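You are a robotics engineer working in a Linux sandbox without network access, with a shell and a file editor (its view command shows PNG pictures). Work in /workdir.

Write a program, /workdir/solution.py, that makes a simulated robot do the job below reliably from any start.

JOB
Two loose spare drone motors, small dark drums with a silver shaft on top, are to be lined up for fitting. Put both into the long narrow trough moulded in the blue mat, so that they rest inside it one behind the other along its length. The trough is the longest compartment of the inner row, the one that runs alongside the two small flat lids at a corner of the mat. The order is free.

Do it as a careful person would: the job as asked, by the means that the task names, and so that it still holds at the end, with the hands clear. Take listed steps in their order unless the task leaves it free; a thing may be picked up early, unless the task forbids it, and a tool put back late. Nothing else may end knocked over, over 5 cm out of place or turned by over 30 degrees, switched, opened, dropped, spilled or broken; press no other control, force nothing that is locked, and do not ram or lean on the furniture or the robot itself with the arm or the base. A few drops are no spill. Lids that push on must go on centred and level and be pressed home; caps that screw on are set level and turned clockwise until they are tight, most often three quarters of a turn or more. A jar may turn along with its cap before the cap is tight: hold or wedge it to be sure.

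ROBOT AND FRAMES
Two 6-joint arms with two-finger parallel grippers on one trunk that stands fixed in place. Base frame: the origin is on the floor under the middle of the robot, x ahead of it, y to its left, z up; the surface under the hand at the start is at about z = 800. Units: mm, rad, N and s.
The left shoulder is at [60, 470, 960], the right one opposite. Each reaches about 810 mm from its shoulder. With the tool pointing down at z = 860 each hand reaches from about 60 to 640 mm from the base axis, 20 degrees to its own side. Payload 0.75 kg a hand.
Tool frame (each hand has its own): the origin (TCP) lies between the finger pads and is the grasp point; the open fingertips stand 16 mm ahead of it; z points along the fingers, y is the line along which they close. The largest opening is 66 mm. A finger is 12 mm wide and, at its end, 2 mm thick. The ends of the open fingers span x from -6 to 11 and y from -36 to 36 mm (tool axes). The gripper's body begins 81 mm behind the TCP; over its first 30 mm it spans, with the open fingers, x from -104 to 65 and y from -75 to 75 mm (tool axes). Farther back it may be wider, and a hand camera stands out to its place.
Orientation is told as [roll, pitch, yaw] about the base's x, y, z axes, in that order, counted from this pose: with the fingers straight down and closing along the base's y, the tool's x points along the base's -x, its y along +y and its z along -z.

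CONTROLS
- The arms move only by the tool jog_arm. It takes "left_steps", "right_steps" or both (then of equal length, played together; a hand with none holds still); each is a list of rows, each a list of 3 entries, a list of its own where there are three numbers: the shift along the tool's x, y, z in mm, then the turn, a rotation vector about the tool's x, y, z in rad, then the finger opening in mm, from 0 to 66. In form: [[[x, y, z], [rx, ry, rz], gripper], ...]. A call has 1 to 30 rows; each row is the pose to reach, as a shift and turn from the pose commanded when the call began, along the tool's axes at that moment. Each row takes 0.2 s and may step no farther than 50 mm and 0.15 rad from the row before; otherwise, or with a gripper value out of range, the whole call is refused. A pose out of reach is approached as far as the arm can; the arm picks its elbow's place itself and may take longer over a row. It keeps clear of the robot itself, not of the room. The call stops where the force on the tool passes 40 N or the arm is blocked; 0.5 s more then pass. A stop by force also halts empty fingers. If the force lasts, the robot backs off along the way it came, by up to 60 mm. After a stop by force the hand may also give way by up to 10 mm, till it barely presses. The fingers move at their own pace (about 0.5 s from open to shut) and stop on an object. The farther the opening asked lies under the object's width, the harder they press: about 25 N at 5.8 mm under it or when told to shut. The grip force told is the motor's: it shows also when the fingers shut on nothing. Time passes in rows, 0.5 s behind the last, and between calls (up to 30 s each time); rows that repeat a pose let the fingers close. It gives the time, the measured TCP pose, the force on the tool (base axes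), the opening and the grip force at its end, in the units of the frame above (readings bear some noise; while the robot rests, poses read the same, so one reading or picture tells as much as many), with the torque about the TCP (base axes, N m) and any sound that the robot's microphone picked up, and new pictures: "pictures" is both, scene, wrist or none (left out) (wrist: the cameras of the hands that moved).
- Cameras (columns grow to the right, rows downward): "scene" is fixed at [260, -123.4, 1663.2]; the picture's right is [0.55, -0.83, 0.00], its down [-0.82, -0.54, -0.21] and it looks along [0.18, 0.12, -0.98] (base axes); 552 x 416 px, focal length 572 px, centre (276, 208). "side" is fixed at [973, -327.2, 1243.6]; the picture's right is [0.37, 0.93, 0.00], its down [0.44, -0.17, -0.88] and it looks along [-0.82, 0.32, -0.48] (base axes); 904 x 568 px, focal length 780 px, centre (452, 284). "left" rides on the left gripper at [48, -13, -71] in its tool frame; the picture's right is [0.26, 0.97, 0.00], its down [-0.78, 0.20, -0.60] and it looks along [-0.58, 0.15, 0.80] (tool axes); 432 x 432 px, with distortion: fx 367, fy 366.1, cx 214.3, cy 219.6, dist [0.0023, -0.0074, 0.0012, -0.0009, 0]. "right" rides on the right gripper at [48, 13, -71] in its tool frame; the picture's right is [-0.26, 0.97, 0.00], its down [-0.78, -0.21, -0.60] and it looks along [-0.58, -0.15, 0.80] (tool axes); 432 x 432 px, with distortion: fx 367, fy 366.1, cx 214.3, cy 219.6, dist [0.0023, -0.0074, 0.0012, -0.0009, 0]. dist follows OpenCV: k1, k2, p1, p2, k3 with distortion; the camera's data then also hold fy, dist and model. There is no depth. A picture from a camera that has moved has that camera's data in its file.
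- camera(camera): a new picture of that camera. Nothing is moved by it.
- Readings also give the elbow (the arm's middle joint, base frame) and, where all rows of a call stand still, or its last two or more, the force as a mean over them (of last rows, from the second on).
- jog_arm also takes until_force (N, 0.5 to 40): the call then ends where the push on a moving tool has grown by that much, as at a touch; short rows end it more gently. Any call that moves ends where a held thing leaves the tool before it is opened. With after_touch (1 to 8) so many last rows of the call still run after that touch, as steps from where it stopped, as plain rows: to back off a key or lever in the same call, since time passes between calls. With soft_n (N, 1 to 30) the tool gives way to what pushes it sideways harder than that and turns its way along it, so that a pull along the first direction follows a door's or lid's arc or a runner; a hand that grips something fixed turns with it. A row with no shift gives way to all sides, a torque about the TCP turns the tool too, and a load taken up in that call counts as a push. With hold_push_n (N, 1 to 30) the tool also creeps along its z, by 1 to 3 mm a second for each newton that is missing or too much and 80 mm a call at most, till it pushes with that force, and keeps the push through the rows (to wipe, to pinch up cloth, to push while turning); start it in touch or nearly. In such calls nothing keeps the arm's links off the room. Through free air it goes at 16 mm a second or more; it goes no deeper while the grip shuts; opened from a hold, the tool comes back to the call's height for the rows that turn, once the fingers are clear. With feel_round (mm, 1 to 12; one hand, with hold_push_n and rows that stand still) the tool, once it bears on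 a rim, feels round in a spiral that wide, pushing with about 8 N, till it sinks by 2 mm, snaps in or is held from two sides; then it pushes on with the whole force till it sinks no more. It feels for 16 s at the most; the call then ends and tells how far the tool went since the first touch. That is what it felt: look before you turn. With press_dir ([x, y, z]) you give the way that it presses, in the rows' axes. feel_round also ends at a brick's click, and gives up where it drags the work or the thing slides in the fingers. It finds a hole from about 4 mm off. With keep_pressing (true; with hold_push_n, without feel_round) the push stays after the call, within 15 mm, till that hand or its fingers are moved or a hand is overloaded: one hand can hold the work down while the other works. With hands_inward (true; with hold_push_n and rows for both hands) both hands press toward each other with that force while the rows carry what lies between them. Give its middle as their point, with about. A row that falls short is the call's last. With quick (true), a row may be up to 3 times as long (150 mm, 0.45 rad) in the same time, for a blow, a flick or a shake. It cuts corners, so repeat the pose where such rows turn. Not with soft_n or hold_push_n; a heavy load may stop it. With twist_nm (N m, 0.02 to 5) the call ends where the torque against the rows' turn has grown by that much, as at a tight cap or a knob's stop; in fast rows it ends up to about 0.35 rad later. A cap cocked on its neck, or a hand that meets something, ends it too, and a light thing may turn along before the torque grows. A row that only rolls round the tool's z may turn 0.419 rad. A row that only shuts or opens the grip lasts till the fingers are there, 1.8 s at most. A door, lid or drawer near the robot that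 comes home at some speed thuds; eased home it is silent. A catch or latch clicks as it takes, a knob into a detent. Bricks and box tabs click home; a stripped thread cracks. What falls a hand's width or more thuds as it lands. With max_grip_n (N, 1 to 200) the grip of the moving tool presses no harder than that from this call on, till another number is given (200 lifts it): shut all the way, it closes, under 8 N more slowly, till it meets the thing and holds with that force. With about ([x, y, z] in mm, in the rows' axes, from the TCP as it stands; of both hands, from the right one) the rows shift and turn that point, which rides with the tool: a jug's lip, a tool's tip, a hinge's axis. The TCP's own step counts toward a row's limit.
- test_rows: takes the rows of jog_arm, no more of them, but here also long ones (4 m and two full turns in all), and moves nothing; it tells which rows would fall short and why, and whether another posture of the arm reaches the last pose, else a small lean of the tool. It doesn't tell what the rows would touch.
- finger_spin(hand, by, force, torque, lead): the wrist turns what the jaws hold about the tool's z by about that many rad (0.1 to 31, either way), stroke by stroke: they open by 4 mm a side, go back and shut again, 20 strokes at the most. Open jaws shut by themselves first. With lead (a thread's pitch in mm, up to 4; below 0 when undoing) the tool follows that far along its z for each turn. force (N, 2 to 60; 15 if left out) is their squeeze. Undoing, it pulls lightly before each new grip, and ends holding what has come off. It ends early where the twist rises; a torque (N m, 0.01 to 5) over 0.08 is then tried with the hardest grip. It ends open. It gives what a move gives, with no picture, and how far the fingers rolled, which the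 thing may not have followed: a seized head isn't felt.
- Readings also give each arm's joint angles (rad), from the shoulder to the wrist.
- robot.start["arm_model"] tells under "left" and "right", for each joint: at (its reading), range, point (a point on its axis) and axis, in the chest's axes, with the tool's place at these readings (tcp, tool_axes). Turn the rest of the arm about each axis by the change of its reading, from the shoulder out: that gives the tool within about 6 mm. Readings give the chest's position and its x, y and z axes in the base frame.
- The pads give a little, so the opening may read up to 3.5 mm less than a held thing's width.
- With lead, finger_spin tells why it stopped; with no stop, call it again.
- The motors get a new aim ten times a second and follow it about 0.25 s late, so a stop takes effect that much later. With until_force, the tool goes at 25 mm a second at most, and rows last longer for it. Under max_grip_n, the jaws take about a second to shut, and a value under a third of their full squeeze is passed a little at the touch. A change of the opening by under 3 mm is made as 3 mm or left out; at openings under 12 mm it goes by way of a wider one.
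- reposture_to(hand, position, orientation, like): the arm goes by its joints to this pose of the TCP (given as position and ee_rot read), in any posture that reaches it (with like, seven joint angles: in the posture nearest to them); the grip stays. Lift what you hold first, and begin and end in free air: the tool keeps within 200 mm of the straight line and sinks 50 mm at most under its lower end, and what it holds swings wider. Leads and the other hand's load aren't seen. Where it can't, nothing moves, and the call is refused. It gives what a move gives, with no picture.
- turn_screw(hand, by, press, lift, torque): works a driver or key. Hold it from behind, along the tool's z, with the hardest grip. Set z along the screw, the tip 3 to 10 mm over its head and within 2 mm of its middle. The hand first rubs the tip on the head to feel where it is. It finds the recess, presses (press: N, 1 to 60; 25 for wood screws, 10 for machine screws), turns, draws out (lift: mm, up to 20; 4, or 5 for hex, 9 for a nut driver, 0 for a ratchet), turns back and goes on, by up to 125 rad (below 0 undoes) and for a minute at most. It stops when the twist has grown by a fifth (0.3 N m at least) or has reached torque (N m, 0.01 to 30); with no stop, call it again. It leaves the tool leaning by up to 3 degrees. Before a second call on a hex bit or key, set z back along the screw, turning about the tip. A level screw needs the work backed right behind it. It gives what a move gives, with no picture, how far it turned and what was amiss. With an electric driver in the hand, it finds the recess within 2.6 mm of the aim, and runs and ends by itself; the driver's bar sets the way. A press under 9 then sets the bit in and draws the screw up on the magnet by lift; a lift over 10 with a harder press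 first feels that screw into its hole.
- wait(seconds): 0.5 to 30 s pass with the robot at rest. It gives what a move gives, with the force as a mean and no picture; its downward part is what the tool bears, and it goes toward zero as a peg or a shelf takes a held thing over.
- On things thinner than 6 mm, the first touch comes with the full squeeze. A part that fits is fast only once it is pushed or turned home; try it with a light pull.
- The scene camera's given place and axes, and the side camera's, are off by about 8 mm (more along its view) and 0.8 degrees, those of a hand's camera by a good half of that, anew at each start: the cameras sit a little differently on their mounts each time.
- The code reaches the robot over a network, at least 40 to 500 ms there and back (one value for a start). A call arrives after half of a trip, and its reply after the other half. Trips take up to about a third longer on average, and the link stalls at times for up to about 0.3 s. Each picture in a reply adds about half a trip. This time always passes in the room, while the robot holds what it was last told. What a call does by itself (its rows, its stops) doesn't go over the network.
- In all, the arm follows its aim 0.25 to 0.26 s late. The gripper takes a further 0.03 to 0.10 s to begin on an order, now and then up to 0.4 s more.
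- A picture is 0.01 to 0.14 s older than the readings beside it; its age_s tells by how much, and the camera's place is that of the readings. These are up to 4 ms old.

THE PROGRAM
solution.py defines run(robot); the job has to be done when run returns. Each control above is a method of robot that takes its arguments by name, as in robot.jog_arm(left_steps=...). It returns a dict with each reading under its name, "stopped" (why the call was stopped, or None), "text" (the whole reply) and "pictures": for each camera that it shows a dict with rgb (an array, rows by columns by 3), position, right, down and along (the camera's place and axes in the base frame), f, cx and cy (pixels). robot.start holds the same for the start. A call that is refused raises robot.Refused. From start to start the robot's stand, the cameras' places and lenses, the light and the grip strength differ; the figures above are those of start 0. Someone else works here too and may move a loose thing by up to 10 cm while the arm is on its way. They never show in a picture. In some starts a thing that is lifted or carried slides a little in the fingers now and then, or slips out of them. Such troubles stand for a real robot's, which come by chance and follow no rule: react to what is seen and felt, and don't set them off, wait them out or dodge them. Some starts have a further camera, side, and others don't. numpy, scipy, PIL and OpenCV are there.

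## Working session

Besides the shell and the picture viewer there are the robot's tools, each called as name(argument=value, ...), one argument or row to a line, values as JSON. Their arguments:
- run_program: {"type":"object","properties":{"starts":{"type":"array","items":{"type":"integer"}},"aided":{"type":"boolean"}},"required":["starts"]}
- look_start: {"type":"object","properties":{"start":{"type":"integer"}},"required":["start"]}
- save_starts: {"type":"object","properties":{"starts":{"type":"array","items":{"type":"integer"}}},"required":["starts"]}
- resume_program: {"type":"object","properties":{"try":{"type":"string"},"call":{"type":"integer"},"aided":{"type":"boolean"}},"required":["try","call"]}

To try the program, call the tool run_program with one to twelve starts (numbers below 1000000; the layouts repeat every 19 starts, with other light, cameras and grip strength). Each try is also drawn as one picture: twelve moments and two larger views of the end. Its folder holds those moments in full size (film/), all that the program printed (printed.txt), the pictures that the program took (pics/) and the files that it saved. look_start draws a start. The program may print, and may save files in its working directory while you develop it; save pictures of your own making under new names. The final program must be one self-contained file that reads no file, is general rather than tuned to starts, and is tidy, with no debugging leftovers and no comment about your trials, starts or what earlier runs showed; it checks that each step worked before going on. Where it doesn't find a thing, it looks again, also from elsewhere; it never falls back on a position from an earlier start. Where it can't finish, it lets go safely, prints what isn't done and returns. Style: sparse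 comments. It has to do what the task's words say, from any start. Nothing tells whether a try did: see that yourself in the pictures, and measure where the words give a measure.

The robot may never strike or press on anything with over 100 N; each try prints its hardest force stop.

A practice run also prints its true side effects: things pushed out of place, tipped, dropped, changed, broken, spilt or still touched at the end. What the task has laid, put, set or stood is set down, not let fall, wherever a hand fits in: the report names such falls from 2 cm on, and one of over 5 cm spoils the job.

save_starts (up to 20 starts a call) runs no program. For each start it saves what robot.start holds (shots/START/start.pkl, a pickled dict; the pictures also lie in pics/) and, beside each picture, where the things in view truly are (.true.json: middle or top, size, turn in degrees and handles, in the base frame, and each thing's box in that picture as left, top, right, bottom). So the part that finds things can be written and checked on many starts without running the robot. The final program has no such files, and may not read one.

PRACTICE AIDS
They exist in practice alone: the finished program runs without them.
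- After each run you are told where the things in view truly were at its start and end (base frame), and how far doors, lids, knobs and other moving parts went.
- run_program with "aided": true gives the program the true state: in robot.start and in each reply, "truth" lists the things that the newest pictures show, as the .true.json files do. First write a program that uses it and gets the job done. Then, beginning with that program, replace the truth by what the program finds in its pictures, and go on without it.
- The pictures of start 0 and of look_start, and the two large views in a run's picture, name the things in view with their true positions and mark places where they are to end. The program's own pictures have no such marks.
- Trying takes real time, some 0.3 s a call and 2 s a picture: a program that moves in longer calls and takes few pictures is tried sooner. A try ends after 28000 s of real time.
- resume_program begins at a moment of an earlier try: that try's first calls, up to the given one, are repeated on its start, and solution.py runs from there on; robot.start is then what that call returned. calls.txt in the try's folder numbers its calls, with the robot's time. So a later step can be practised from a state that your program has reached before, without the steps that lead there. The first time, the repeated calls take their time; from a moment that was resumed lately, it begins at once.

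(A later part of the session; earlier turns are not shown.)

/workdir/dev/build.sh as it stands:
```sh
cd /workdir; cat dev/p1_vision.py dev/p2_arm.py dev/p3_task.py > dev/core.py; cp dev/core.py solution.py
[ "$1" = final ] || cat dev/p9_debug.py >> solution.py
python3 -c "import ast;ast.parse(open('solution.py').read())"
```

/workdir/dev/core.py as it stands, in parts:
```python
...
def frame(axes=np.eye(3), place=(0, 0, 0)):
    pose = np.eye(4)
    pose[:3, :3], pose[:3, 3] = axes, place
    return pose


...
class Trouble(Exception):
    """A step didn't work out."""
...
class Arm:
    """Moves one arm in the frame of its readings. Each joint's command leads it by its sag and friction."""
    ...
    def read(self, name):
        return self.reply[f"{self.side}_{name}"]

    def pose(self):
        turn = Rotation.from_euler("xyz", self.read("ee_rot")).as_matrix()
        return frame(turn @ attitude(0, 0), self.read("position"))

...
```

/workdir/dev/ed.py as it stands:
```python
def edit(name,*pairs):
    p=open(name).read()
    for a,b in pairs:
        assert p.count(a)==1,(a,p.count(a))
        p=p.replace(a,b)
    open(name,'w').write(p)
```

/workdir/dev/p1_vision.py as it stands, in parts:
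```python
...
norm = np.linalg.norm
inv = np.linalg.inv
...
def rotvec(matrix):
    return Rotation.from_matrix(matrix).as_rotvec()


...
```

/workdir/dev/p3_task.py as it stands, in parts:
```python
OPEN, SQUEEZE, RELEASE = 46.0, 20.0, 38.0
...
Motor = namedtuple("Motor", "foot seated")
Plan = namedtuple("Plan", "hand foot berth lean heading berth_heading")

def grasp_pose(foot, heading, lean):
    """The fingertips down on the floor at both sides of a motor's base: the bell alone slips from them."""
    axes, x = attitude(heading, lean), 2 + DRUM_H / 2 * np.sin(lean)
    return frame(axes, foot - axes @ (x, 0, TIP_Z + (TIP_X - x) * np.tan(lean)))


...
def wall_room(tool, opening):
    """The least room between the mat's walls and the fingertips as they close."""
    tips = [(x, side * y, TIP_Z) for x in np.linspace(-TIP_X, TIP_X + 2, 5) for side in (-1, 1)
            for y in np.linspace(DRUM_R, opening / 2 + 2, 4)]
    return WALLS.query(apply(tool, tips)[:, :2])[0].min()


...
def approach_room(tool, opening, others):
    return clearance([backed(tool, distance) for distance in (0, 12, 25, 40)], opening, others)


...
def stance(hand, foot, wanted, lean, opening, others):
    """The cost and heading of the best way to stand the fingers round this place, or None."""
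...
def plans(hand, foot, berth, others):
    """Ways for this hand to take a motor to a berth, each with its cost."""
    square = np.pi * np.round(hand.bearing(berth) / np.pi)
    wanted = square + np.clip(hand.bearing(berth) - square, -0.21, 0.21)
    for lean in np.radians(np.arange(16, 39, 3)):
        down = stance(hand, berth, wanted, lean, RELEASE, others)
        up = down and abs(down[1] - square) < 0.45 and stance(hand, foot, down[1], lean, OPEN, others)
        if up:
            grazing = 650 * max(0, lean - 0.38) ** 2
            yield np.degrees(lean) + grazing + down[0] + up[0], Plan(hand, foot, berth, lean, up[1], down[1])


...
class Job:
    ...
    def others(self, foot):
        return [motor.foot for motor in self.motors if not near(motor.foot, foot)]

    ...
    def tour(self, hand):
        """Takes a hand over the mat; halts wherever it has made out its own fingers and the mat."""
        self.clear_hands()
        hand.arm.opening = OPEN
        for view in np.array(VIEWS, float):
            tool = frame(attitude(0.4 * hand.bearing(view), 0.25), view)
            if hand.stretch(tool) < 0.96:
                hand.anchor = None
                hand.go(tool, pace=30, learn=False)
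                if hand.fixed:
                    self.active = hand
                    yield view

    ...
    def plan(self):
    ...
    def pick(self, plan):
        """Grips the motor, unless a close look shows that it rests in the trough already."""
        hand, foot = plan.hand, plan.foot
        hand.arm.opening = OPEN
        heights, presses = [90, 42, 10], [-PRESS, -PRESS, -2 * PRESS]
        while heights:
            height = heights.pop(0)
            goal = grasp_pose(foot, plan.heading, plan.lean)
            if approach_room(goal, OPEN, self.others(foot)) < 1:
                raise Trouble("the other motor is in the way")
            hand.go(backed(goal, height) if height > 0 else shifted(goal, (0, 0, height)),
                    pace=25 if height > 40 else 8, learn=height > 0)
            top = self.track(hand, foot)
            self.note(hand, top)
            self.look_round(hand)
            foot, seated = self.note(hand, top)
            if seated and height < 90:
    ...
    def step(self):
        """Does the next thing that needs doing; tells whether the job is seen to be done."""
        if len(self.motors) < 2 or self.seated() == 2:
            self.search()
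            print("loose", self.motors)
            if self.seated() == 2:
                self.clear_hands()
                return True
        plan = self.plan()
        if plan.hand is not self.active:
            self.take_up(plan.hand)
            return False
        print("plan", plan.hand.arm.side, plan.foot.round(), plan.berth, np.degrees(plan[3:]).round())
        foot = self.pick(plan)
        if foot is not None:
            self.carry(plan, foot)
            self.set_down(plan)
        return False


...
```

run_program(
  starts=[5,6,7,8,9,10,11,12],
)

```text
start 5: the program ran to its end; ended at 107 s after 40 calls; force stops 0; side effects: none; picture: runs/010_start5/film.png
truly, at the start (base frame, mm): spare motor middle [440.0, 60.0, 804.0], turned -90.0 degrees; long mat tray top [537.0, 8.0, 802.0], turned -90.0 degrees; spare motor middle [460.0, -10.0, 804.0], turned -90.0 degrees; silicone work mat middle [448.0, -125.0, 803.0], turned -90.0 degrees; spare motor's bell middle [460.0, -10.0, 813.0], turned to -0.0 degrees (shut 0.0, open 360.0); spare motor's bell middle [440.0, 60.0, 813.0], turned to -0.0 degrees (shut 0.0, open 360.0); inner screw box lid middle [579.0, -14.0, 807.0], turned to -0.0 degrees (shut 0.0, open 150.0); outer screw box lid middle [579.0, 61.0, 807.0], turned to -0.0 degrees (shut 0.0, open 150.0); battery pack middle [660.0, -100.0, 824.0], turned -90.0 degrees; black wire of the red pack middle [663.0, -25.0, 817.0]; red wire of the red pack middle [672.0, -25.0, 817.0]; plug of the red pack middle [660.0, 27.0, 809.0], turned 0.0 degrees; circuit board middle [650.0, -260.0, 806.0], turned -82.0 degrees; circuit board middle [650.0, -310.0, 806.0], turned -90.0 degrees; battery pack middle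 [665.0, 110.0, 824.0], turned -90.0 degrees; battery pack middle [740.0, -70.0, 824.0], turned -90.0 degrees
truly, at the end (base frame, mm): spare motor middle [537.0, 68.0, 804.0], turned -91.0 degrees; long mat tray top [537.0, 8.0, 802.0], turned -90.0 degrees; spare motor middle [536.0, -50.0, 804.0], turned -90.0 degrees; silicone work mat middle [448.0, -125.0, 803.0], turned -90.0 degrees; brass insert middle [645.0, -380.0, 822.0], slid to 0.0 (shut 0.0, open 5.0); printed camera mount middle [645.0, -380.0, 812.0], turned -90.0 degrees; circuit board middle [650.0, -310.0, 806.0], turned -90.0 degrees; circuit board middle [650.0, -260.0, 806.0], turned -82.0 degrees; throttle stick middle [703.0, 374.0, 861.0], turned to -25.0 degrees (shut -25.0, open 25.0); spare motor's bell middle [537.0, 68.0, 813.0], turned to 2.7 degrees (shut 0.0, open 360.0); plug of the yellow pack middle [665.0, 237.0, 809.0], turned 0.0 degrees
truly, parts that move: spare motor's bell turns from 0 (shut) to 360 (open) degrees: -0 at the start, -0 to -0 on the way, 0 at the end; spare motor's bell turns from 0 (shut) to 360 (open) degrees: -0 at the start, -0 to -0 on the way, -0 at the end; inner screw box lid turns from 0 (shut) to 150 (open) degrees: -0 at the start, -0 to -0 on the way, -0 at the end; outer screw box lid turns from 0 (shut) to 150 (open) degrees: -0 at the start, -0 to -0 on the way, -0 at the end; throttle stick turns from -25 (shut) to 25 (open) degrees: -25 at the start, -25 to -25 on the way, -25 at the end; spare motor's bell turns from 0 (shut) to 360 (open) degrees: -0 at the start, -0 to -0 on the way, -0 at the end; spare motor's bell turns from 0 (shut) to 360 (open) degrees: 0.4 at the start, 0.4 to 0.4 on the way, 0.4 at the end; spare motor's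 bell turns from 0 (shut) to 360 (open) degrees: 0.3 at the start, 0.3 to 0.3 on the way, 0.3 at the end
Trouble: the motor isn't where it was.
Both motors rest in the trough.

start 6: the program ran to its end; ended at 76 s after 32 calls; force stops 0; side effects: none; picture: runs/010_start6/film.png
truly, at the start (base frame, mm): spare motor middle [440.0, -40.0, 804.0], turned -90.0 degrees; long mat tray top [536.0, -92.0, 802.0], turned -90.0 degrees; spare motor middle [460.0, -110.0, 804.0], turned -90.0 degrees; silicone work mat middle [447.0, -225.0, 803.0], turned -90.0 degrees; spare motor's bell middle [440.0, -40.0, 813.0], turned to -0.0 degrees (shut 0.0, open 360.0); spare motor's bell middle [460.0, -110.0, 813.0], turned to -0.0 degrees (shut 0.0, open 360.0); inner screw box lid middle [579.0, -115.0, 807.0], turned to -0.0 degrees (shut 0.0, open 150.0); outer screw box lid middle [579.0, -39.0, 807.0], turned to -0.0 degrees (shut 0.0, open 150.0); battery pack middle [660.0, -200.0, 824.0], turned -90.0 degrees; circuit board middle [650.0, -360.0, 806.0], turned -82.0 degrees; circuit board middle [650.0, -410.0, 806.0], turned -90.0 degrees; black wire of the red pack middle [663.0, -125.0, 817.0]; red wire of the red pack middle [672.0, -125.0, 817.0]; black wire of the yellow pack middle [668.0, 85.0, 817.0]; battery pack middle [665.0, 10.0, 824.0], turned -90.0 degrees; plug of the yellow pack middle [665.0, 137.0, 809.0], turned 0.0 degrees
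truly, at the end (base frame, mm): spare motor middle [536.0, -88.0, 804.0], turned -96.0 degrees; long mat tray top [537.0, -92.0, 802.0], turned -90.0 degrees; spare motor middle [536.0, -152.0, 804.0], turned -91.0 degrees; silicone work mat middle [448.0, -225.0, 803.0], turned -90.0 degrees; spare motor's bell middle [536.0, -152.0, 813.0], turned to 1.0 degrees (shut 0.0, open 360.0); circuit board middle [650.0, -360.0, 806.0], turned -82.0 degrees; circuit board middle [650.0, -410.0, 806.0], turned -90.0 degrees; brass insert middle [645.0, -480.0, 822.0], slid to 0.0 (shut 0.0, open 5.0); printed camera mount middle [645.0, -480.0, 812.0], turned -90.0 degrees; nut driver middle [650.0, 429.0, 815.0], turned 175.0 degrees; spare motor's bell middle [536.0, -88.0, 813.0], turned to 5.6 degrees (shut 0.0, open 360.0); inner screw box lid middle [579.0, -115.0, 807.0], turned to -0.0 degrees (shut 0.0, open 150.0); battery pack middle [660.0, -200.0, 824.0], turned -90.0 degrees
truly, parts that move: spare motor's bell turns from 0 (shut) to 360 (open) degrees: -0 at the start, -0 to 0.3 on the way, 0.3 at the end; spare motor's bell turns from 0 (shut) to 360 (open) degrees: -0 at the start, -0 to 0.2 on the way, 0.2 at the end; inner screw box lid turns from 0 (shut) to 150 (open) degrees: -0 at the start, -0 to -0 on the way, -0 at the end; outer screw box lid turns from 0 (shut) to 150 (open) degrees: -0 at the start, -0 to -0 on the way, -0 at the end; brass insert slides from 0 (shut) to 5 (open) mm: 0 at the start, 0 to 0 on the way, 0 at the end; throttle stick turns from -25 (shut) to 25 (open) degrees: -25 at the start, -25 to -25 on the way, -25 at the end; spare motor's bell turns from 0 (shut) to 360 (open) degrees: 1.2 at the start, 1.2 to 1.2 on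 the way, 1.2 at the end; spare motor's bell turns from 0 (shut) to 360 (open) degrees: 1.2 at the start, 1.2 to 1.2 on the way, 1.2 at the end
Both motors rest in the trough.

start 7: the program ran to its end; ended at 81 s after 33 calls; force stops 0; side effects: none; picture: runs/010_start7/film.png
truly, at the start (base frame, mm): spare motor middle [440.0, 10.0, 804.0], turned -90.0 degrees; long mat tray top [536.0, -42.0, 802.0], turned -90.0 degrees; spare motor middle [460.0, -60.0, 804.0], turned -90.0 degrees; silicone work mat middle [447.0, -175.0, 803.0], turned -90.0 degrees; spare motor's bell middle [460.0, -60.0, 813.0], turned to -0.0 degrees (shut 0.0, open 360.0); spare motor's bell middle [440.0, 10.0, 813.0], turned to -0.0 degrees (shut 0.0, open 360.0); inner screw box lid middle [579.0, -65.0, 807.0], turned to -0.0 degrees (shut 0.0, open 150.0); battery pack middle [660.0, -150.0, 824.0], turned -90.0 degrees; circuit board middle [650.0, -310.0, 806.0], turned -82.0 degrees; outer screw box lid middle [579.0, 11.0, 807.0], turned to -0.0 degrees (shut 0.0, open 150.0); black wire of the red pack middle [663.0, -75.0, 817.0]; circuit board middle [650.0, -360.0, 806.0], turned -90.0 degrees; red wire of the red pack middle [672.0, -75.0, 817.0]; brass insert middle [645.0, -430.0, 822.0], slid to 0.0 (shut 0.0, open 5.0); plug of the red pack middle [660.0, -23.0, 809.0], turned 0.0 degrees; printed camera mount middle [645.0, -430.0, 812.0], turned -90.0 degrees
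truly, at the end (base frame, mm): spare motor middle [536.0, -50.0, 804.0], turned -90.0 degrees; long mat tray top [537.0, -42.0, 802.0], turned -90.0 degrees; spare motor middle [537.0, -101.0, 804.0], turned -88.0 degrees; silicone work mat middle [448.0, -175.0, 803.0], turned -90.0 degrees; brass insert middle [645.0, -430.0, 822.0], slid to 0.0 (shut 0.0, open 5.0); spare motor's bell middle [537.0, -101.0, 813.0], turned to -1.8 degrees (shut 0.0, open 360.0); printed camera mount middle [645.0, -430.0, 812.0], turned -90.0 degrees; circuit board middle [650.0, -360.0, 806.0], turned -90.0 degrees; circuit board middle [650.0, -310.0, 806.0], turned -82.0 degrees; nut driver middle [650.0, 479.0, 815.0], turned 175.0 degrees; throttle stick middle [703.0, 324.0, 861.0], turned to -25.0 degrees (shut -25.0, open 25.0)
truly, parts that move: spare motor's bell turns from 0 (shut) to 360 (open) degrees: -0 at the start, -0 to -0 on the way, -0 at the end; spare motor's bell turns from 0 (shut) to 360 (open) degrees: -0 at the start, -0 to -0 on the way, -0 at the end; inner screw box lid turns from 0 (shut) to 150 (open) degrees: -0 at the start, -0 to -0 on the way, -0 at the end; outer screw box lid turns from 0 (shut) to 150 (open) degrees: -0 at the start, -0 to -0 on the way, -0 at the end; brass insert slides from 0 (shut) to 5 (open) mm: 0 at the start, 0 to 0 on the way, 0 at the end; throttle stick turns from -25 (shut) to 25 (open) degrees: -25 at the start, -25 to -25 on the way, -25 at the end; spare motor's bell turns from 0 (shut) to 360 (open) degrees: 0.2 at the start, 0.2 to 0.2 on the way, 0.2 at the end; spare motor's bell turns from 0 (shut) to 360 (open) degrees: 0.1 at the start, 0.1 to 0.1 on the way, 0.1 at the end
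Both motors rest in the trough.

start 8: the program ran to its end; ended at 82 s after 34 calls; force stops 0; side effects: none; picture: runs/010_start8/film.png
truly, at the start (base frame, mm): spare motor middle [440.0, 60.0, 804.0], turned -90.0 degrees; long mat tray top [537.0, 8.0, 802.0], turned -90.0 degrees; spare motor middle [460.0, -10.0, 804.0], turned -90.0 degrees; silicone work mat middle [448.0, -125.0, 803.0], turned -90.0 degrees; spare motor's bell middle [460.0, -10.0, 813.0], turned to -0.0 degrees (shut 0.0, open 360.0); spare motor's bell middle [440.0, 60.0, 813.0], turned to -0.0 degrees (shut 0.0, open 360.0); inner screw box lid middle [579.0, -14.0, 807.0], turned to -0.0 degrees (shut 0.0, open 150.0); outer screw box lid middle [579.0, 61.0, 807.0], turned to -0.0 degrees (shut 0.0, open 150.0); battery pack middle [660.0, -100.0, 824.0], turned -90.0 degrees; circuit board middle [650.0, -260.0, 806.0], turned -82.0 degrees; battery pack middle [665.0, 110.0, 824.0], turned -90.0 degrees; black wire of the red pack middle [663.0, -25.0, 817.0]; red wire of the red pack middle [672.0, -25.0, 817.0]; black wire of the yellow pack middle [668.0, 185.0, 817.0]; circuit board middle [650.0, -310.0, 806.0], turned -90.0 degrees; plug of the red pack middle [660.0, 27.0, 809.0], turned 0.0 degrees
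truly, at the end (base frame, mm): spare motor middle [537.0, 67.0, 804.0], turned -91.0 degrees; long mat tray top [537.0, 8.0, 802.0], turned -90.0 degrees; spare motor middle [536.0, -50.0, 804.0], turned -91.0 degrees; silicone work mat middle [448.0, -125.0, 803.0], turned -90.0 degrees; brass insert middle [645.0, -380.0, 822.0], slid to 0.0 (shut 0.0, open 5.0); printed camera mount middle [645.0, -380.0, 812.0], turned -90.0 degrees; circuit board middle [650.0, -310.0, 806.0], turned -90.0 degrees; circuit board middle [650.0, -260.0, 806.0], turned -82.0 degrees; spare motor's bell middle [537.0, 67.0, 813.0], turned to 0.5 degrees (shut 0.0, open 360.0); plug of the yellow pack middle [665.0, 237.0, 809.0], turned 0.0 degrees
truly, parts that move: spare motor's bell turns from 0 (shut) to 360 (open) degrees: -0 at the start, -0 to -0 on the way, 0 at the end; spare motor's bell turns from 0 (shut) to 360 (open) degrees: -0 at the start, -0 to -0 on the way, 0 at the end; inner screw box lid turns from 0 (shut) to 150 (open) degrees: -0 at the start, -0 to -0 on the way, -0 at the end; outer screw box lid turns from 0 (shut) to 150 (open) degrees: -0 at the start, -0 to -0 on the way, -0 at the end; brass insert slides from 0 (shut) to 5 (open) mm: 0 at the start, 0 to 0 on the way, 0 at the end; spare motor's bell turns from 0 (shut) to 360 (open) degrees: -0 at the start, -0 to 0.5 on the way, 0.5 at the end; throttle stick turns from -25 (shut) to 25 (open) degrees: -25 at the start, -25 to -25 on the way, -25 at the end; spare motor's bell turns from 0 (shut) to 360 (open) degrees: -0.2 at the start, -0.2 to -0.2 on the way, -0.2 at the end
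Both motors rest in the trough.

start 9: the program ran to its end; ended at 90 s after 32 calls; force stops 0; side effects: none; picture: runs/010_start9/film.png
truly, at the start (base frame, mm): spare motor middle [440.0, -40.0, 804.0], turned -90.0 degrees; long mat tray top [536.0, -92.0, 802.0], turned -90.0 degrees; spare motor middle [460.0, -110.0, 804.0], turned -90.0 degrees; spare motor's bell middle [440.0, -40.0, 813.0], turned to -0.0 degrees (shut 0.0, open 360.0); spare motor's bell middle [460.0, -110.0, 813.0], turned to -0.0 degrees (shut 0.0, open 360.0); silicone work mat middle [447.0, -225.0, 803.0], turned -90.0 degrees; outer screw box lid middle [579.0, -39.0, 807.0], turned to -0.0 degrees (shut 0.0, open 150.0); black wire of the yellow pack middle [668.0, 85.0, 817.0]; plug of the yellow pack middle [665.0, 137.0, 809.0], turned 0.0 degrees; inner screw box lid middle [579.0, -115.0, 807.0], turned to -0.0 degrees (shut 0.0, open 150.0); battery pack middle [665.0, 10.0, 824.0], turned -90.0 degrees; red wire of the yellow pack middle [677.0, 85.0, 817.0]; pitch stick middle [714.0, 186.0, 863.0], turned to 0.0 degrees (shut -25.0, open 25.0); pitch gimbal middle [714.0, 186.0, 839.0], turned to -0.0 degrees (shut -25.0, open 25.0); plug of the red pack middle [660.0, -73.0, 809.0], turned 0.0 degrees; throttle stick middle [703.0, 274.0, 861.0], turned to -25.0 degrees (shut -25.0, open 25.0)
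truly, at the end (base frame, mm): spare motor middle [539.0, -92.0, 804.0], turned -95.0 degrees; long mat tray top [537.0, -92.0, 802.0], turned -90.0 degrees; spare motor middle [537.0, -150.0, 804.0], turned -88.0 degrees; silicone work mat middle [448.0, -225.0, 803.0], turned -90.0 degrees; spare motor's bell middle [537.0, -150.0, 813.0], turned to -2.2 degrees (shut 0.0, open 360.0); circuit board middle [650.0, -360.0, 806.0], turned -82.0 degrees; circuit board middle [650.0, -410.0, 806.0], turned -90.0 degrees; brass insert middle [645.0, -480.0, 822.0], slid to 0.0 (shut 0.0, open 5.0); nut driver middle [650.0, 429.0, 815.0], turned 175.0 degrees; spare motor's bell middle [539.0, -92.0, 813.0], turned to 5.5 degrees (shut 0.0, open 360.0); printed camera mount middle [645.0, -480.0, 812.0], turned -90.0 degrees; inner screw box lid middle [579.0, -115.0, 807.0], turned to -0.0 degrees (shut 0.0, open 150.0); battery pack middle [660.0, -200.0, 824.0], turned -90.0 degrees
truly, parts that move: spare motor's bell turns from 0 (shut) to 360 (open) degrees: -0 at the start, -0 to -0 on the way, 0 at the end; spare motor's bell turns from 0 (shut) to 360 (open) degrees: -0 at the start, -0 to -0 on the way, -0 at the end; outer screw box lid turns from 0 (shut) to 150 (open) degrees: -0 at the start, -0 to -0 on the way, -0 at the end; inner screw box lid turns from 0 (shut) to 150 (open) degrees: -0 at the start, -0 to -0 on the way, -0 at the end; pitch stick turns from -25 (shut) to 25 (open) degrees: 0 at the start, 0 to 0 on the way, 0 at the end; pitch gimbal turns from -25 (shut) to 25 (open) degrees: -0 at the start, -0 to -0 on the way, -0 at the end; throttle stick turns from -25 (shut) to 25 (open) degrees: -25 at the start, -25 to -25 on the way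, -25 at the end; spare motor's bell turns from 0 (shut) to 360 (open) degrees: 0.8 at the start, 0.8 to 0.8 on the way, 0.8 at the end
Both motors rest in the trough.

start 10: the program ran to its end; ended at 111 s after 37 calls; force stops 0; side effects: none; picture: runs/010_start10/film.png
truly, at the start (base frame, mm): spare motor middle [440.0, 10.0, 804.0], turned -90.0 degrees; long mat tray top [537.0, -42.0, 802.0], turned -90.0 degrees; spare motor middle [460.0, -60.0, 804.0], turned -90.0 degrees; silicone work mat middle [448.0, -175.0, 803.0], turned -90.0 degrees; spare motor's bell middle [460.0, -60.0, 813.0], turned to -0.0 degrees (shut 0.0, open 360.0); spare motor's bell middle [440.0, 10.0, 813.0], turned to -0.0 degrees (shut 0.0, open 360.0); inner screw box lid middle [579.0, -64.0, 807.0], turned to -0.0 degrees (shut 0.0, open 150.0); battery pack middle [660.0, -150.0, 824.0], turned -90.0 degrees; circuit board middle [650.0, -310.0, 806.0], turned -82.0 degrees; outer screw box lid middle [579.0, 11.0, 807.0], turned to -0.0 degrees (shut 0.0, open 150.0); circuit board middle [650.0, -360.0, 806.0], turned -90.0 degrees; black wire of the red pack middle [663.0, -75.0, 817.0]; red wire of the red pack middle [672.0, -75.0, 817.0]; brass insert middle [645.0, -430.0, 822.0], slid to 0.0 (shut 0.0, open 5.0); printed camera mount middle [645.0, -430.0, 812.0], turned -90.0 degrees; plug of the red pack middle [660.0, -23.0, 809.0], turned 0.0 degrees
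truly, at the end (base frame, mm): spare motor middle [537.0, -42.0, 804.0], turned -93.0 degrees; long mat tray top [537.0, -42.0, 802.0], turned -90.0 degrees; spare motor middle [536.0, -99.0, 804.0], turned -110.0 degrees; silicone work mat middle [448.0, -175.0, 803.0], turned -90.0 degrees; brass insert middle [645.0, -430.0, 822.0], slid to 0.0 (shut 0.0, open 5.0); printed camera mount middle [645.0, -430.0, 812.0], turned -90.0 degrees; circuit board middle [650.0, -360.0, 806.0], turned -90.0 degrees; spare motor's bell middle [536.0, -99.0, 813.0], turned to 6.2 degrees (shut 0.0, open 360.0); circuit board middle [650.0, -310.0, 806.0], turned -82.0 degrees; throttle stick middle [703.0, 324.0, 861.0], turned to -25.0 degrees (shut -25.0, open 25.0)
truly, parts that move: spare motor's bell turns from 0 (shut) to 360 (open) degrees: -0 at the start, -0 to -0 on the way, -0 at the end; spare motor's bell turns from 0 (shut) to 360 (open) degrees: -0 at the start, -0 to -0 on the way, -0 at the end; inner screw box lid turns from 0 (shut) to 150 (open) degrees: -0 at the start, -0 to -0 on the way, -0 at the end; outer screw box lid turns from 0 (shut) to 150 (open) degrees: -0 at the start, -0 to -0 on the way, -0 at the end; brass insert slides from 0 (shut) to 5 (open) mm: 0 at the start, 0 to 0 on the way, 0 at the end; throttle stick turns from -25 (shut) to 25 (open) degrees: -25 at the start, -25 to -25 on the way, -25 at the end; spare motor's bell turns from 0 (shut) to 360 (open) degrees: 0 at the start, 0 to 0 on the way, 0 at the end; spare motor's bell turns from 0 (shut) to 360 (open) degrees: 0 at the start, -0.2 to 0 on the way, -0.2 at the end
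Trouble: the motor isn't where it was.
Both motors rest in the trough.

start 11: the program ran to its end; ended at 93 s after 34 calls; force stops 0; side effects: none; picture: runs/010_start11/film.png
truly, at the start (base frame, mm): spare motor middle [440.0, 60.0, 804.0], turned -90.0 degrees; long mat tray top [537.0, 8.0, 802.0], turned -90.0 degrees; spare motor middle [460.0, -10.0, 804.0], turned -90.0 degrees; silicone work mat middle [447.0, -125.0, 803.0], turned -90.0 degrees; spare motor's bell middle [460.0, -10.0, 813.0], turned to -0.0 degrees (shut 0.0, open 360.0); spare motor's bell middle [440.0, 60.0, 813.0], turned to -0.0 degrees (shut 0.0, open 360.0); inner screw box lid middle [579.0, -15.0, 807.0], turned to -0.0 degrees (shut 0.0, open 150.0); outer screw box lid middle [579.0, 61.0, 807.0], turned to -0.0 degrees (shut 0.0, open 150.0); battery pack middle [660.0, -100.0, 824.0], turned -90.0 degrees; circuit board middle [650.0, -260.0, 806.0], turned -82.0 degrees; circuit board middle [650.0, -310.0, 806.0], turned -90.0 degrees; black wire of the yellow pack middle [668.0, 185.0, 817.0]; battery pack middle [665.0, 110.0, 824.0], turned -90.0 degrees; plug of the yellow pack middle [665.0, 237.0, 809.0], turned 0.0 degrees; red wire of the yellow pack middle [677.0, 185.0, 817.0]; black wire of the red pack middle [663.0, -25.0, 817.0]
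truly, at the end (base frame, mm): spare motor middle [537.0, 67.0, 804.0], turned -90.0 degrees; long mat tray top [537.0, 8.0, 802.0], turned -90.0 degrees; spare motor middle [538.0, -51.0, 804.0], turned -88.0 degrees; silicone work mat middle [448.0, -125.0, 803.0], turned -90.0 degrees; brass insert middle [645.0, -380.0, 822.0], slid to 0.0 (shut 0.0, open 5.0); printed camera mount middle [645.0, -380.0, 812.0], turned -90.0 degrees; circuit board middle [650.0, -310.0, 806.0], turned -90.0 degrees; circuit board middle [650.0, -260.0, 806.0], turned -82.0 degrees; spare motor's bell middle [537.0, 67.0, 813.0], turned to -0.8 degrees (shut 0.0, open 360.0); plug of the yellow pack middle [665.0, 237.0, 809.0], turned 0.0 degrees
truly, parts that move: spare motor's bell turns from 0 (shut) to 360 (open) degrees: -0 at the start, -0 to -0 on the way, 0 at the end; spare motor's bell turns from 0 (shut) to 360 (open) degrees: -0 at the start, -0 to -0 on the way, -0 at the end; inner screw box lid turns from 0 (shut) to 150 (open) degrees: -0 at the start, -0 to -0 on the way, -0 at the end; outer screw box lid turns from 0 (shut) to 150 (open) degrees: -0 at the start, -0 to -0 on the way, -0 at the end; pitch stick turns from -25 (shut) to 25 (open) degrees: 0 at the start, 0 to 0 on the way, 0 at the end; pitch gimbal turns from -25 (shut) to 25 (open) degrees: -0 at the start, -0 to -0 on the way, -0 at the end; throttle stick turns from -25 (shut) to 25 (open) degrees: -25 at the start, -25 to -25 on the way, -25 at the end; spare motor's bell turns from 0 (shut) to 360 (open) degrees: -0.8 at the start, -0.8 to -0.8 on the way, -0.8 at the end
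Both motors rest in the trough.

start 12: the program ran to its end; ended at 83 s after 32 calls; force stops 0; side effects: none; picture: runs/010_start12/film.png
truly, at the start (base frame, mm): spare motor middle [440.0, -40.0, 804.0], turned -90.0 degrees; long mat tray top [537.0, -92.0, 802.0], turned -90.0 degrees; spare motor middle [460.0, -110.0, 804.0], turned -90.0 degrees; silicone work mat middle [448.0, -225.0, 803.0], turned -90.0 degrees; spare motor's bell middle [460.0, -110.0, 813.0], turned to -0.0 degrees (shut 0.0, open 360.0); spare motor's bell middle [440.0, -40.0, 813.0], turned to -0.0 degrees (shut 0.0, open 360.0); inner screw box lid middle [579.0, -114.0, 807.0], turned to -0.0 degrees (shut 0.0, open 150.0); outer screw box lid middle [579.0, -39.0, 807.0], turned to -0.0 degrees (shut 0.0, open 150.0); battery pack middle [660.0, -200.0, 824.0], turned -90.0 degrees; black wire of the red pack middle [663.0, -125.0, 817.0]; red wire of the red pack middle [672.0, -125.0, 817.0]; black wire of the yellow pack middle [668.0, 85.0, 817.0]; plug of the yellow pack middle [665.0, 137.0, 809.0], turned 0.0 degrees; plug of the red pack middle [660.0, -73.0, 809.0], turned 0.0 degrees; battery pack middle [665.0, 10.0, 824.0], turned -90.0 degrees; red wire of the yellow pack middle [677.0, 85.0, 817.0]
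truly, at the end (base frame, mm): spare motor middle [536.0, -150.0, 804.0], turned -90.0 degrees; long mat tray top [537.0, -92.0, 802.0], turned -90.0 degrees; spare motor middle [536.0, -88.0, 804.0], turned -89.0 degrees; silicone work mat middle [448.0, -225.0, 803.0], turned -90.0 degrees; spare motor's bell middle [536.0, -150.0, 813.0], turned to -0.1 degrees (shut 0.0, open 360.0); circuit board middle [650.0, -360.0, 806.0], turned -82.0 degrees; brass insert middle [645.0, -480.0, 822.0], slid to 0.0 (shut 0.0, open 5.0); circuit board middle [650.0, -410.0, 806.0], turned -90.0 degrees; nut driver middle [650.0, 429.0, 815.0], turned 175.0 degrees; printed camera mount middle [645.0, -480.0, 812.0], turned -90.0 degrees; spare motor's bell middle [536.0, -88.0, 813.0], turned to -1.4 degrees (shut 0.0, open 360.0); inner screw box lid middle [579.0, -114.0, 807.0], turned to -0.0 degrees (shut 0.0, open 150.0); battery pack middle [660.0, -200.0, 824.0], turned -90.0 degrees
truly, parts that move: spare motor's bell turns from 0 (shut) to 360 (open) degrees: -0 at the start, -0.5 to -0 on the way, -0.5 at the end; spare motor's bell turns from 0 (shut) to 360 (open) degrees: -0 at the start, -0 to -0 on the way, 0 at the end; inner screw box lid turns from 0 (shut) to 150 (open) degrees: -0 at the start, -0 to -0 on the way, -0 at the end; outer screw box lid turns from 0 (shut) to 150 (open) degrees: -0 at the start, -0 to -0 on the way, -0 at the end; throttle stick turns from -25 (shut) to 25 (open) degrees: -25 at the start, -25 to -25 on the way, -25 at the end; spare motor's bell turns from 0 (shut) to 360 (open) degrees: -1.4 at the start, -1.4 to -1.4 on the way, -1.4 at the end; spare motor's bell turns from 0 (shut) to 360 (open) degrees: -1.4 at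 the start, -1.4 to -1.4 on the way, -1.4 at the end; spare motor's bell turns from 0 (shut) to 360 (open) degrees: -1.4 at the start, -1.4 to -1.4 on the way, -1.4 at the end
Both motors rest in the trough.
```

```bash
cd /workdir && cat > dev/summ.py <<'EOF'
import sys,re,glob,numpy as np
for d in sorted(glob.glob(f'runs/{sys.argv[1]}_*'),key=lambda d:int(d.split('start')[1])):
    t=open(d+'/trace.txt').read()
    F=[np.linalg.norm(eval(m)) for m in re.findall(r' F (\[.*?\])',t)]
    nums=lambda s:[float(x) for x in re.findall(r'-?\d+\.?\d*',s)]
    plans=[(l.split()[1][0],)+tuple(int(x) for x in np.array(nums(l))[[0,1,4,6,7,8]]) for l in t.split('\n') if l.startswith('plan')]
    L=t.split('\n')
    print(d[5:],'Fmax %.0f'%max(F),'nofix',t.count('look False'),'picks',t.count('\npick'),'places',t.count('\nplace'),'depth',[nums(l)[-1] for l in L if l.startswith('pick -')],' '.join('%s(%d,%d)>%d l%d h%d/%d'%p for p in plans))
EOF
python3 dev/summ.py 010; grep -v "^      look" runs/010_start10/trace.txt | cut -c1-150 | head -42; grep -E "^(loose|plan|pick|Tro)" runs/010_start5/trace.txt | head -8
```

```text
010_start5 Fmax 30 nofix 1 picks 9 places 6 depth [2.9, 3.0] l(-8,184)>194 l22 h-12/-12 r(12,115)>73 l22 h12/12 l(-60,184)>194 l22 h-12/-12
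010_start6 Fmax 29 nofix 0 picks 8 places 6 depth [3.3, 3.2] r(12,115)>73 l16 h12/12 r(-8,185)>132 l16 h12/12
010_start7 Fmax 30 nofix 0 picks 8 places 7 depth [3.3, 2.4] r(12,116)>73 l16 h12/12 r(-6,185)>132 l28 h12/12
010_start8 Fmax 30 nofix 0 picks 8 places 6 depth [3.4, 2.8] l(-6,186)>194 l19 h-12/-12 r(14,116)>73 l22 h12/12
010_start9 Fmax 27 nofix 0 picks 8 places 6 depth [3.2, 3.3] r(14,116)>73 l16 h12/12 r(-6,185)>132 l16 h12/12
010_start10 Fmax 27 nofix 0 picks 9 places 5 depth [3.4, 2.7] r(12,115)>73 l16 h12/12 r(-50,58)>73 l16 h12/12 r(-8,185)>132 l25 h12/12
010_start11 Fmax 30 nofix 0 picks 8 places 6 depth [3.1, 2.5] l(-6,185)>194 l19 h-12/-12 r(14,116)>73 l25 h12/12
010_start12 Fmax 29 nofix 0 picks 8 places 6 depth [3.2, 3.2] r(14,117)>132 l16 h12/12 r(-6,185)>73 l16 h12/12
   #1 t2.4 right by [ -54.  -147.5   -7.5] miss [0.3 0.3 7. ] F [10.1, 5.5, 4.5] gap 65.9 0.0
   #2 t5.9 left by [ 20.2 291.9 -36.2] miss [-1.1  0.6  4.6] F [10.8, -6.1, 5.0] gap 65.9 0.1
loose [Motor(foot=array([ 12.5, 115. ,   2. ]), seated=False), Motor(foot=array([ -8.5, 185. ,   2. ]), seated=False)]
   #4 t12.5 right by [ 95.7 290.2 -77. ] miss [-0.9 -1.9 -1.9] F [-11.4, -15.6, -3.2] gap 46.1 0.2
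plan right [ 12. 115.   2.] [89.25 73.    2.  ] [16. 12. 12.]
   #5 t16.0 right by [ 41.5  15.1 -43. ] miss [ 0.5 -1.4 -2.4] F [-13.6, -14.5, -1.4] gap 46.1 0.1
pick 90 [ 13.1 114.9   3.2] [-1.  1.] [-1.7  1.2 87.1] -80.4
   #6 t18.8 right by [ 13.2   3.6 -43. ] miss [ 0.3 -0.3 -1.2] F [-11.0, -11.7, 1.0] gap 46.1 0.1
Trouble: the motor isn't where it was.
   #7 t21.8 right by [-4.9 -1.  17.4] miss [-0.5  1.6  1.9] F [11.5, 12.9, -5.2] gap 46.1 0.0
   #8 t27.3 right by [-145.2 -306.2  142.2] miss [-1.1 -0.6  6.5] F [9.7, 5.9, 2.4] gap 46.1 0.1
loose [Motor(foot=array([ -8.5, 185. ,   2. ]), seated=False), Motor(foot=array([-50.5,  58. ,   2. ]), seated=False)]
   #10 t33.0 right by [ 99.5 279.1 -76.4] miss [-0.5  0.4 -0. ] F [-9.1, -12.2, -1.7] gap 46.1 0.0
plan right [-50.  58.   2.] [89.25 73.    2.  ] [16. 12. 12.]
   #11 t36.0 right by [-24.  -33.9 -44.8] miss [0.5 2.3 7.3] F [11.6, 13.7, -0.4] gap 46.1 0.0
pick 90 [-49.3  57.6   3.6] [0.3 0.8] [ 3.7 -4.  95.5] -89.2
   #12 t39.0 right by [ 12.7   0.  -52.2] miss [ 0.9 -1.5 -2.8] F [-0.8, 0.0, 5.4] gap 46.1 0.1
pick 42 [-49.1  57.8   3.1] [0.1 0.5] [-0.2  1.7 39.8] -35.0
   #13 t42.1 right by [  7.9   3.3 -28.6] miss [ 0.4 -2.6 -1.5] F [-9.0, -11.8, 3.3] gap 46.1 0.1
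pick 10 [-48.3  57.9   2.6] [-0.1  0. ] [-1.1  2.6  8.2] -4.6
   #14 t45.1 right by [  2.7   3.2 -11.3] miss [-1.  -1.5  2.9] F [-14.1, -12.8, 9.3] gap 46.4 0.7
pick -3.7 [-48.3  58.    2.5] [ 0.  -0.1] [-1.5  1.2  0.1] 3.4
held [-0.9 -0.   1. ] [-49.   57.4   3. ] [ 0.2 -0.1] 3.3
   #17 t52.5 right by [ 0.  0. 15.] miss [-0.1 -0.4  2.2] F [0.1, 0.0, -9.9] gap 26.6 27.6
held [-1.  -0.1  1.2] [-49.5  56.8  19.4] [ 0.4 -0.1] 3.2
   #18 t57.0 right by [139.4  16.1  -1.9] miss [-1.8  0.  -5.9] F [-20.6, -15.8, 0.2] gap 26.6 27.8
held [-0.9 -0.1  1. ] [88.  70.9 11.5] [ 0.1 -0.1] 3.3
place 15.0 [-1.2 -2.1  9.5]
   #19 t60.0 right by [  1.2   2.2 -13.2] miss [0.1 1.6 3.8] F [-18.2, -16.1, 6.4] gap 26.6 27.2
held [-0.8  0.   0.8] [88.8 75.2  2.5] [ 0.  -0.5] 3.5
place -3.7 [-0.4  2.2  0.5]
   #22 t67.4 right by [-16.5  -4.1  58.9] miss [-1.7  2.8 -0.6] F [14.5, 11.8, -4.0] gap 37.8 0.0
set down at [88.1 76.7  3.7] [ 0.  -0.8]
plan right [ -8. 185.   2.] [ 89.25 132.     2.  ] [25. 12. 12.]
   #23 t71.2 right by [-116.7  101.5   22.4] miss [-0.2  0.7 -1.6] F [-10.4, -20.4, -1.8] gap 45.4 0.1
pick 90 [ -6.9 185.4   2.1] [0.9 1. ] [-1.7 -1.6 88.4] -75.3
   #24 t74.2 right by [ 21.2   2.4 -41.2] miss [ 0.8 -1.7 -1.7] F [-12.4, -17.8, 1.3] gap 45.4 0.1
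pick 42 [ -6.9 185.9   2.2] [0.7 1.1] [-0.4  2.4 40.3] -32.8
   #25 t77.5 right by [ 12.4   4.6 -27.3] miss [ 2.4 -0.3 -0.6] F [-10.2, -13.9, 3.0] gap 45.4 0.1
pick 10 [ -5.6 186.2   1.6] [0.2 0.6] [1.  1.4 8.5] -5.0
   #26 t80.6 right by [  2.4   1.9 -11.8] miss [ 1.1 -1.3  3.7] F [-11.8, -16.7, 6.1] gap 45.8 0.6
pick -3.7 [ -5.4 186.    1.6] [0.3 0.3] [ 1.   1.3 -0. ] 2.7
loose [Motor(foot=array([ -7.5, 184. ,   2. ]), seated=False), Motor(foot=array([ 12.5, 115. ,   2. ]), seated=False)]
plan left [ -8. 184.   2.] [ 89.25 194.     2.  ] [ 22. -12. -12.]
pick 90 [ -6.1 185.9   1.7] [ 0.3 -0.3] [-1.   4.5 91.9] -81.4
Trouble: the motor isn't where it was.
loose [Motor(foot=array([-60.5, 184. ,   2. ]), seated=False), Motor(foot=array([ 12.5, 115. ,   2. ]), seated=False)]
plan right [ 12. 115.   2.] [89.25 73.    2.  ] [22. 12. 12.]
pick 90 [ 12.9 115.    3. ] [0.1 0.7] [-3.2  3.8 86.6] -76.1
pick 42 [ 12.  114.5   3.5] [0.3 0.5] [-1.   1.6 41.2] -34.6
```

```bash
cd /workdir && python3 - <<'EOF'
import sys; sys.path.insert(0,'dev')
from ed import edit
edit('dev/p3_task.py',
('"hand foot berth lean heading berth_heading"','"hand foot berth opening lean heading berth_heading"'),
("""        up = down and abs(down[1] - square) < 0.45 and stance(hand, foot, down[1], lean, OPEN, others)
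        if up:
            grazing = 650 * max(0, lean - 0.38) ** 2
            yield np.degrees(lean) + grazing + down[0] + up[0], Plan(hand, foot, berth, lean, up[1], down[1])
""","""        if down is None or abs(down[1] - square) > 0.45:
            continue
        for opening in (OPEN, RELEASE):
            up = stance(hand, foot, down[1], lean, opening, others)
            if up:
                cost = np.degrees(lean) + 650 * max(0, lean - 0.38) ** 2 + 0.6 * (OPEN - opening)
                yield cost + down[0] + up[0], Plan(hand, foot, berth, opening, lean, up[1], down[1])
"""),
("""        hand.arm.opening = OPEN
        heights,""","""        hand.arm.opening = plan.opening
        heights,"""),
("approach_room(goal, OPEN, self.others(foot))","approach_room(goal, plan.opening, self.others(foot))"),
("np.degrees(plan[3:]).round())","np.degrees(plan[4:]).round(), plan.opening)"),
)
EOF
sh dev/build.sh; nproc; cat > dev/t21.py <<'EOF'
import sys; sys.path.insert(0,'dev')
import os; os.environ['OMP_NUM_THREADS']='1'; os.environ['OPENBLAS_NUM_THREADS']='1'
from core import *; from dbg import *
from multiprocessing import Pool
class R: pass
def one(a):
    s,other,x,y=a
    if other and np.hypot(x-89,y-other)<29: return '   .    '
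    r=R(); r.start=pickle.load(open(f'shots/{s}/start.pkl','rb'))
    job=Job(r)
    for h in job.hands: h.mat=frame(place=(447.5,(-225,-175,-125)[s],800))
    job.motors=[Motor(np.array([x,y,2.]),False),Motor(np.array([89.,other,2]),True)]
    try: p=job.plan()
    except Trouble: return '  NONE  '
    w=wall_room(grasp_pose(p.foot,p.heading,p.lean),p.opening)
    return '%s%2.0f%s%+3.0f%s'%(p.hand.arm.side[0],np.degrees(p.lean),'n' if p.opening<40 else ' ',np.degrees(p.heading),'!' if w<1.5 else ' ')
xs=(-100,0,45,52,60,70,78,83)
with Pool(os.cpu_count()) as P:
  for s,other in ((0,73),(1,73),(2,73),(2,194)):
    print('layout',s,'other',other,xs)
    ys=(30,70,100,110,120,135,150,165,190,205)
    out=P.map(one,[(s,other,x,y) for y in ys for x in xs])
    for i,y in enumerate(ys): print('%4d'%y,'|'.join(out[i*len(xs):(i+1)*len(xs)]))
EOF
time python3 dev/t21.py
```

```text
2
layout 0 other 73 (-100, 0, 45, 52, 60, 70, 78, 83)
  30 r16 +12 |r16 +12 |r16 +12 |r16  +0 |r16 +92 |r16 +62 |r16 +92 |r19n+24!
  70 r16 +12 |r16 +12 |r16 +12 |r16  +0 |r16 +24!|   .    |   .    |   .    
 100 r16 +12 |r16 +12 |r16 +12 |r16  +0 |r19  +0!|r16 +107 |r16 +92!|   .    
 110 r16 +12 |r16 +12 |r16 +12 |r16  +0 |r16 +92 |r16 +77 |r16 +92 |r16 +77!
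 120 r16 +12 |r16 +12 |r16 +12 |r16  +0 |r16 +92 |r16 +62 |r16n +0 |r16n+12 
 135 r16 +12 |r16 +12 |r16 +12 |r16  +0 |r16 +92 |r16 +62 |r16  +0 |r16 +12 
 150 r16 +12 |r16 +12 |r16 +12 |r16  +0 |r16 +77 |r16 +62 |r19  +0 |r19 +12 
 165 r16 +12 |r16 +12 |r16 +12 |r16  +0 |r19 +77 |r16 +62 |r22  +0 |r22 +12 
 190 r16 +12 |r16 +12 |r19 +12 |r22  +0 |r22 +77 |r22 +62 |r25  +0 |r25 +12 
 205 r16 +12 |r16 +12 |r22 +12 |r25  +0 |r25 +77 |r22 +48 |r22n+36!|r25 +48!
layout 1 other 73 (-100, 0, 45, 52, 60, 70, 78, 83)
  30 r22 +12 |r22 +12 |r22 +12 |r22  +0 |r22 +77 |r22 +62 |r22 +92 |r22n+24!
  70 r22 +12 |r22 +12 |r22 +12 |r22  +0 |r22  +0!|   .    |   .    |   .    
 100 r22 +12 |r22 +12 |r22 +12 |r22  +0 |r22  +0!|r25 +107 |r22 +92!|   .    
 110 r22 +12 |r22 +12 |r22 +12 |r22  +0 |r22 +92 |r25 +92 |r25 +92 |r22 +77!
 120 r22 +12 |r22 +12 |r22 +12 |r22  +0 |r25 +77 |r22 +62 |r25n +0 |r22n+12 
 135 r22 +12 |r22 +12 |r22 +12 |r22  +0 |r25 +77 |r22 +62 |r25  +0 |r25 +12 
 150 r22 +12 |r22 +12 |r22 +12 |r25  +0 |r25 +77 |r25 +62 |r28  +0 |r28 +12 
 165 r22 +12 |r22 +12 |r25 +12 |r28  +0 |r25 +77 |r25 +62 |r25 +36!|r28 +12 
 190 r22 +12 |r25 +12 |r25n+24 |l28  -0 |l28 -77 |r28 +62 |l31n-12!|l31 -12 
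 205 r22 +12 |r25 +24 |l28 -12 |l28 -12 |l28 -77 |l28 -77 |l28 -12!|l28 -12!
layout 2 other 73 (-100, 0, 45, 52, 60, 70, 78, 83)
  30 l22 -36 |r31 +12 |r31 +12 |r31  +0 |r31 +77 |r31 +62 |r31 +92 |r31 +36!
  70 l19 -12 |l25 -48 |r31 +12 |r31  +0 |r31 +12!|   .    |   .    |   .    
 100 l19 -12 |l22 -24 |l28n-24 |r31  +0 |l28 -48!|l31 -62 |l31 -48!|   .    
 110 l19 -12 |l22 -12 |l25n-24 |l25 -48!|l28 -77 |l28 -62 |l28 -48!|l28 -48!
 120 l19 -12 |l22 -12 |l25n-24 |l25 -24!|l28 -77 |l28 -62 |l28 -48!|l31n-24 
 135 l19 -12 |l19 -12 |l22 -12 |l28  -0 |l25 -77 |l25 -62 |l25 -36!|l28 -12 
 150 l19 -12 |l19 -12 |l22 -12 |l25  -0 |l25 -77 |l22 -62 |l28  -0 |l25 -12 
 165 l19 -12 |l19 -12 |l19 -12 |l22  -0 |l22 -77 |l22 -62 |l25  -0 |l25 -12 
 190 l19 -12 |l19 -12 |l19 -12 |l19  -0 |l22 -77 |l19 -62 |l22  -0 |l22 -12 
 205 l19 -12 |l19 -12 |l19 -12 |l19 -12 |l19 -77 |l19 -77 |l22 -92 |l19 -12!
layout 2 other 194 (-100, 0, 45, 52, 60, 70, 78, 83)
  30 r22 +12 |r22 +12 |r22 +12 |r22  +0 |r25 +77 |r22 +62 |r22 +92 |r22 +24!
  70 r22 +12 |r22 +12 |r22 +12 |r22  +0 |r25 +77 |r22 +62 |r25 +12!|r25n+24!
 100 r22 +12 |r22 +12 |r22 +12 |r25  +0 |r25 +77 |r25 +62 |r28  +0 |r28 +12 
 110 r22 +12 |r22 +12 |r25 +12 |r25  +0 |r25 +77 |r25 +62 |r25 +36!|r28 +12 
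 120 r22 +12 |r22 +12 |r25 +12 |r28  +0 |r25 +77 |r25 +62 |r25 +36!|r28n+24 
 135 r22 +12 |r22 +12 |r25n+24 |l31  -0 |r28 +77 |r28 +62 |l31n-12!|l31 -12 
 150 r22 +12 |r25 +12 |l28 -12 |l28  -0 |l28 -77 |l28 -77 |l31n -0 |l31n -0 
 165 r22 +12 |r25 +24 |l28 -12 |l28  -0 |l28  -0!|r34 +62 |l31 -92!|l31 -92!
 190 r22 +12 |r28 +48 |l28 -12 |l28  -0 |l28 -12!|   .    |   .    |   .    
 205 r25 +24 |l28 -12 |l28 -12 |l28 -12 |l28 -12!|   .    |   .    |   .    
real	0m50.100s
user	1m32.277s
sys	0m0.987s
```

```bash
cd /workdir && cat > dev/p8_stress.py <<'EOF'


_send0 = Arm.send
_DROPS = []
def _send(s, aims, look):
    rng = np.random.default_rng(int(s.reply['time_s'] * 100) + int(abs(s.robot.start['left_position'][0]) * 10))
    way = norm((aims[-1] - s.aim)[:2, 3])
    if s.opening == SQUEEZE and way > 30 and len(_DROPS) < 4 and rng.random() < 0.8:
        left = rng.uniform(0, 50)
        k = int(np.argmin([abs(norm((aims[-1] - a)[:2, 3]) - left) for a in aims]))
        aims = aims[:k + 2]
        local = [inv(s.aim) @ aim for aim in aims]
        rows = [[p[:3, 3].tolist(), rotvec(p[:3, :3]).tolist(), 32.0 if i >= k else 20.0] for i, p in enumerate(local)]
        s.reply = s.robot.jog_arm(**{f"{s.side}_steps": rows}, pictures="none")
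        s.aim = s.pose() if s.reply["stopped"] else aims[-1]
        _DROPS.append(left)
        raise Trouble(f"EMULATED drop {left:.0f} before the end")
    _send0(s, aims, look)
Arm.send = _send
EOF
cat > dev/build.sh <<'EOF'
cd /workdir; cat dev/p1_vision.py dev/p2_arm.py dev/p3_task.py > dev/core.py; cp dev/core.py solution.py
[ "$1" = stress ] && cat dev/p8_stress.py >> solution.py
[ "$1" = final ] || cat dev/p9_debug.py >> solution.py
python3 -c "import ast;ast.parse(open('solution.py').read())"
EOF
sh dev/build.sh stress
```

```text
(no output)
```

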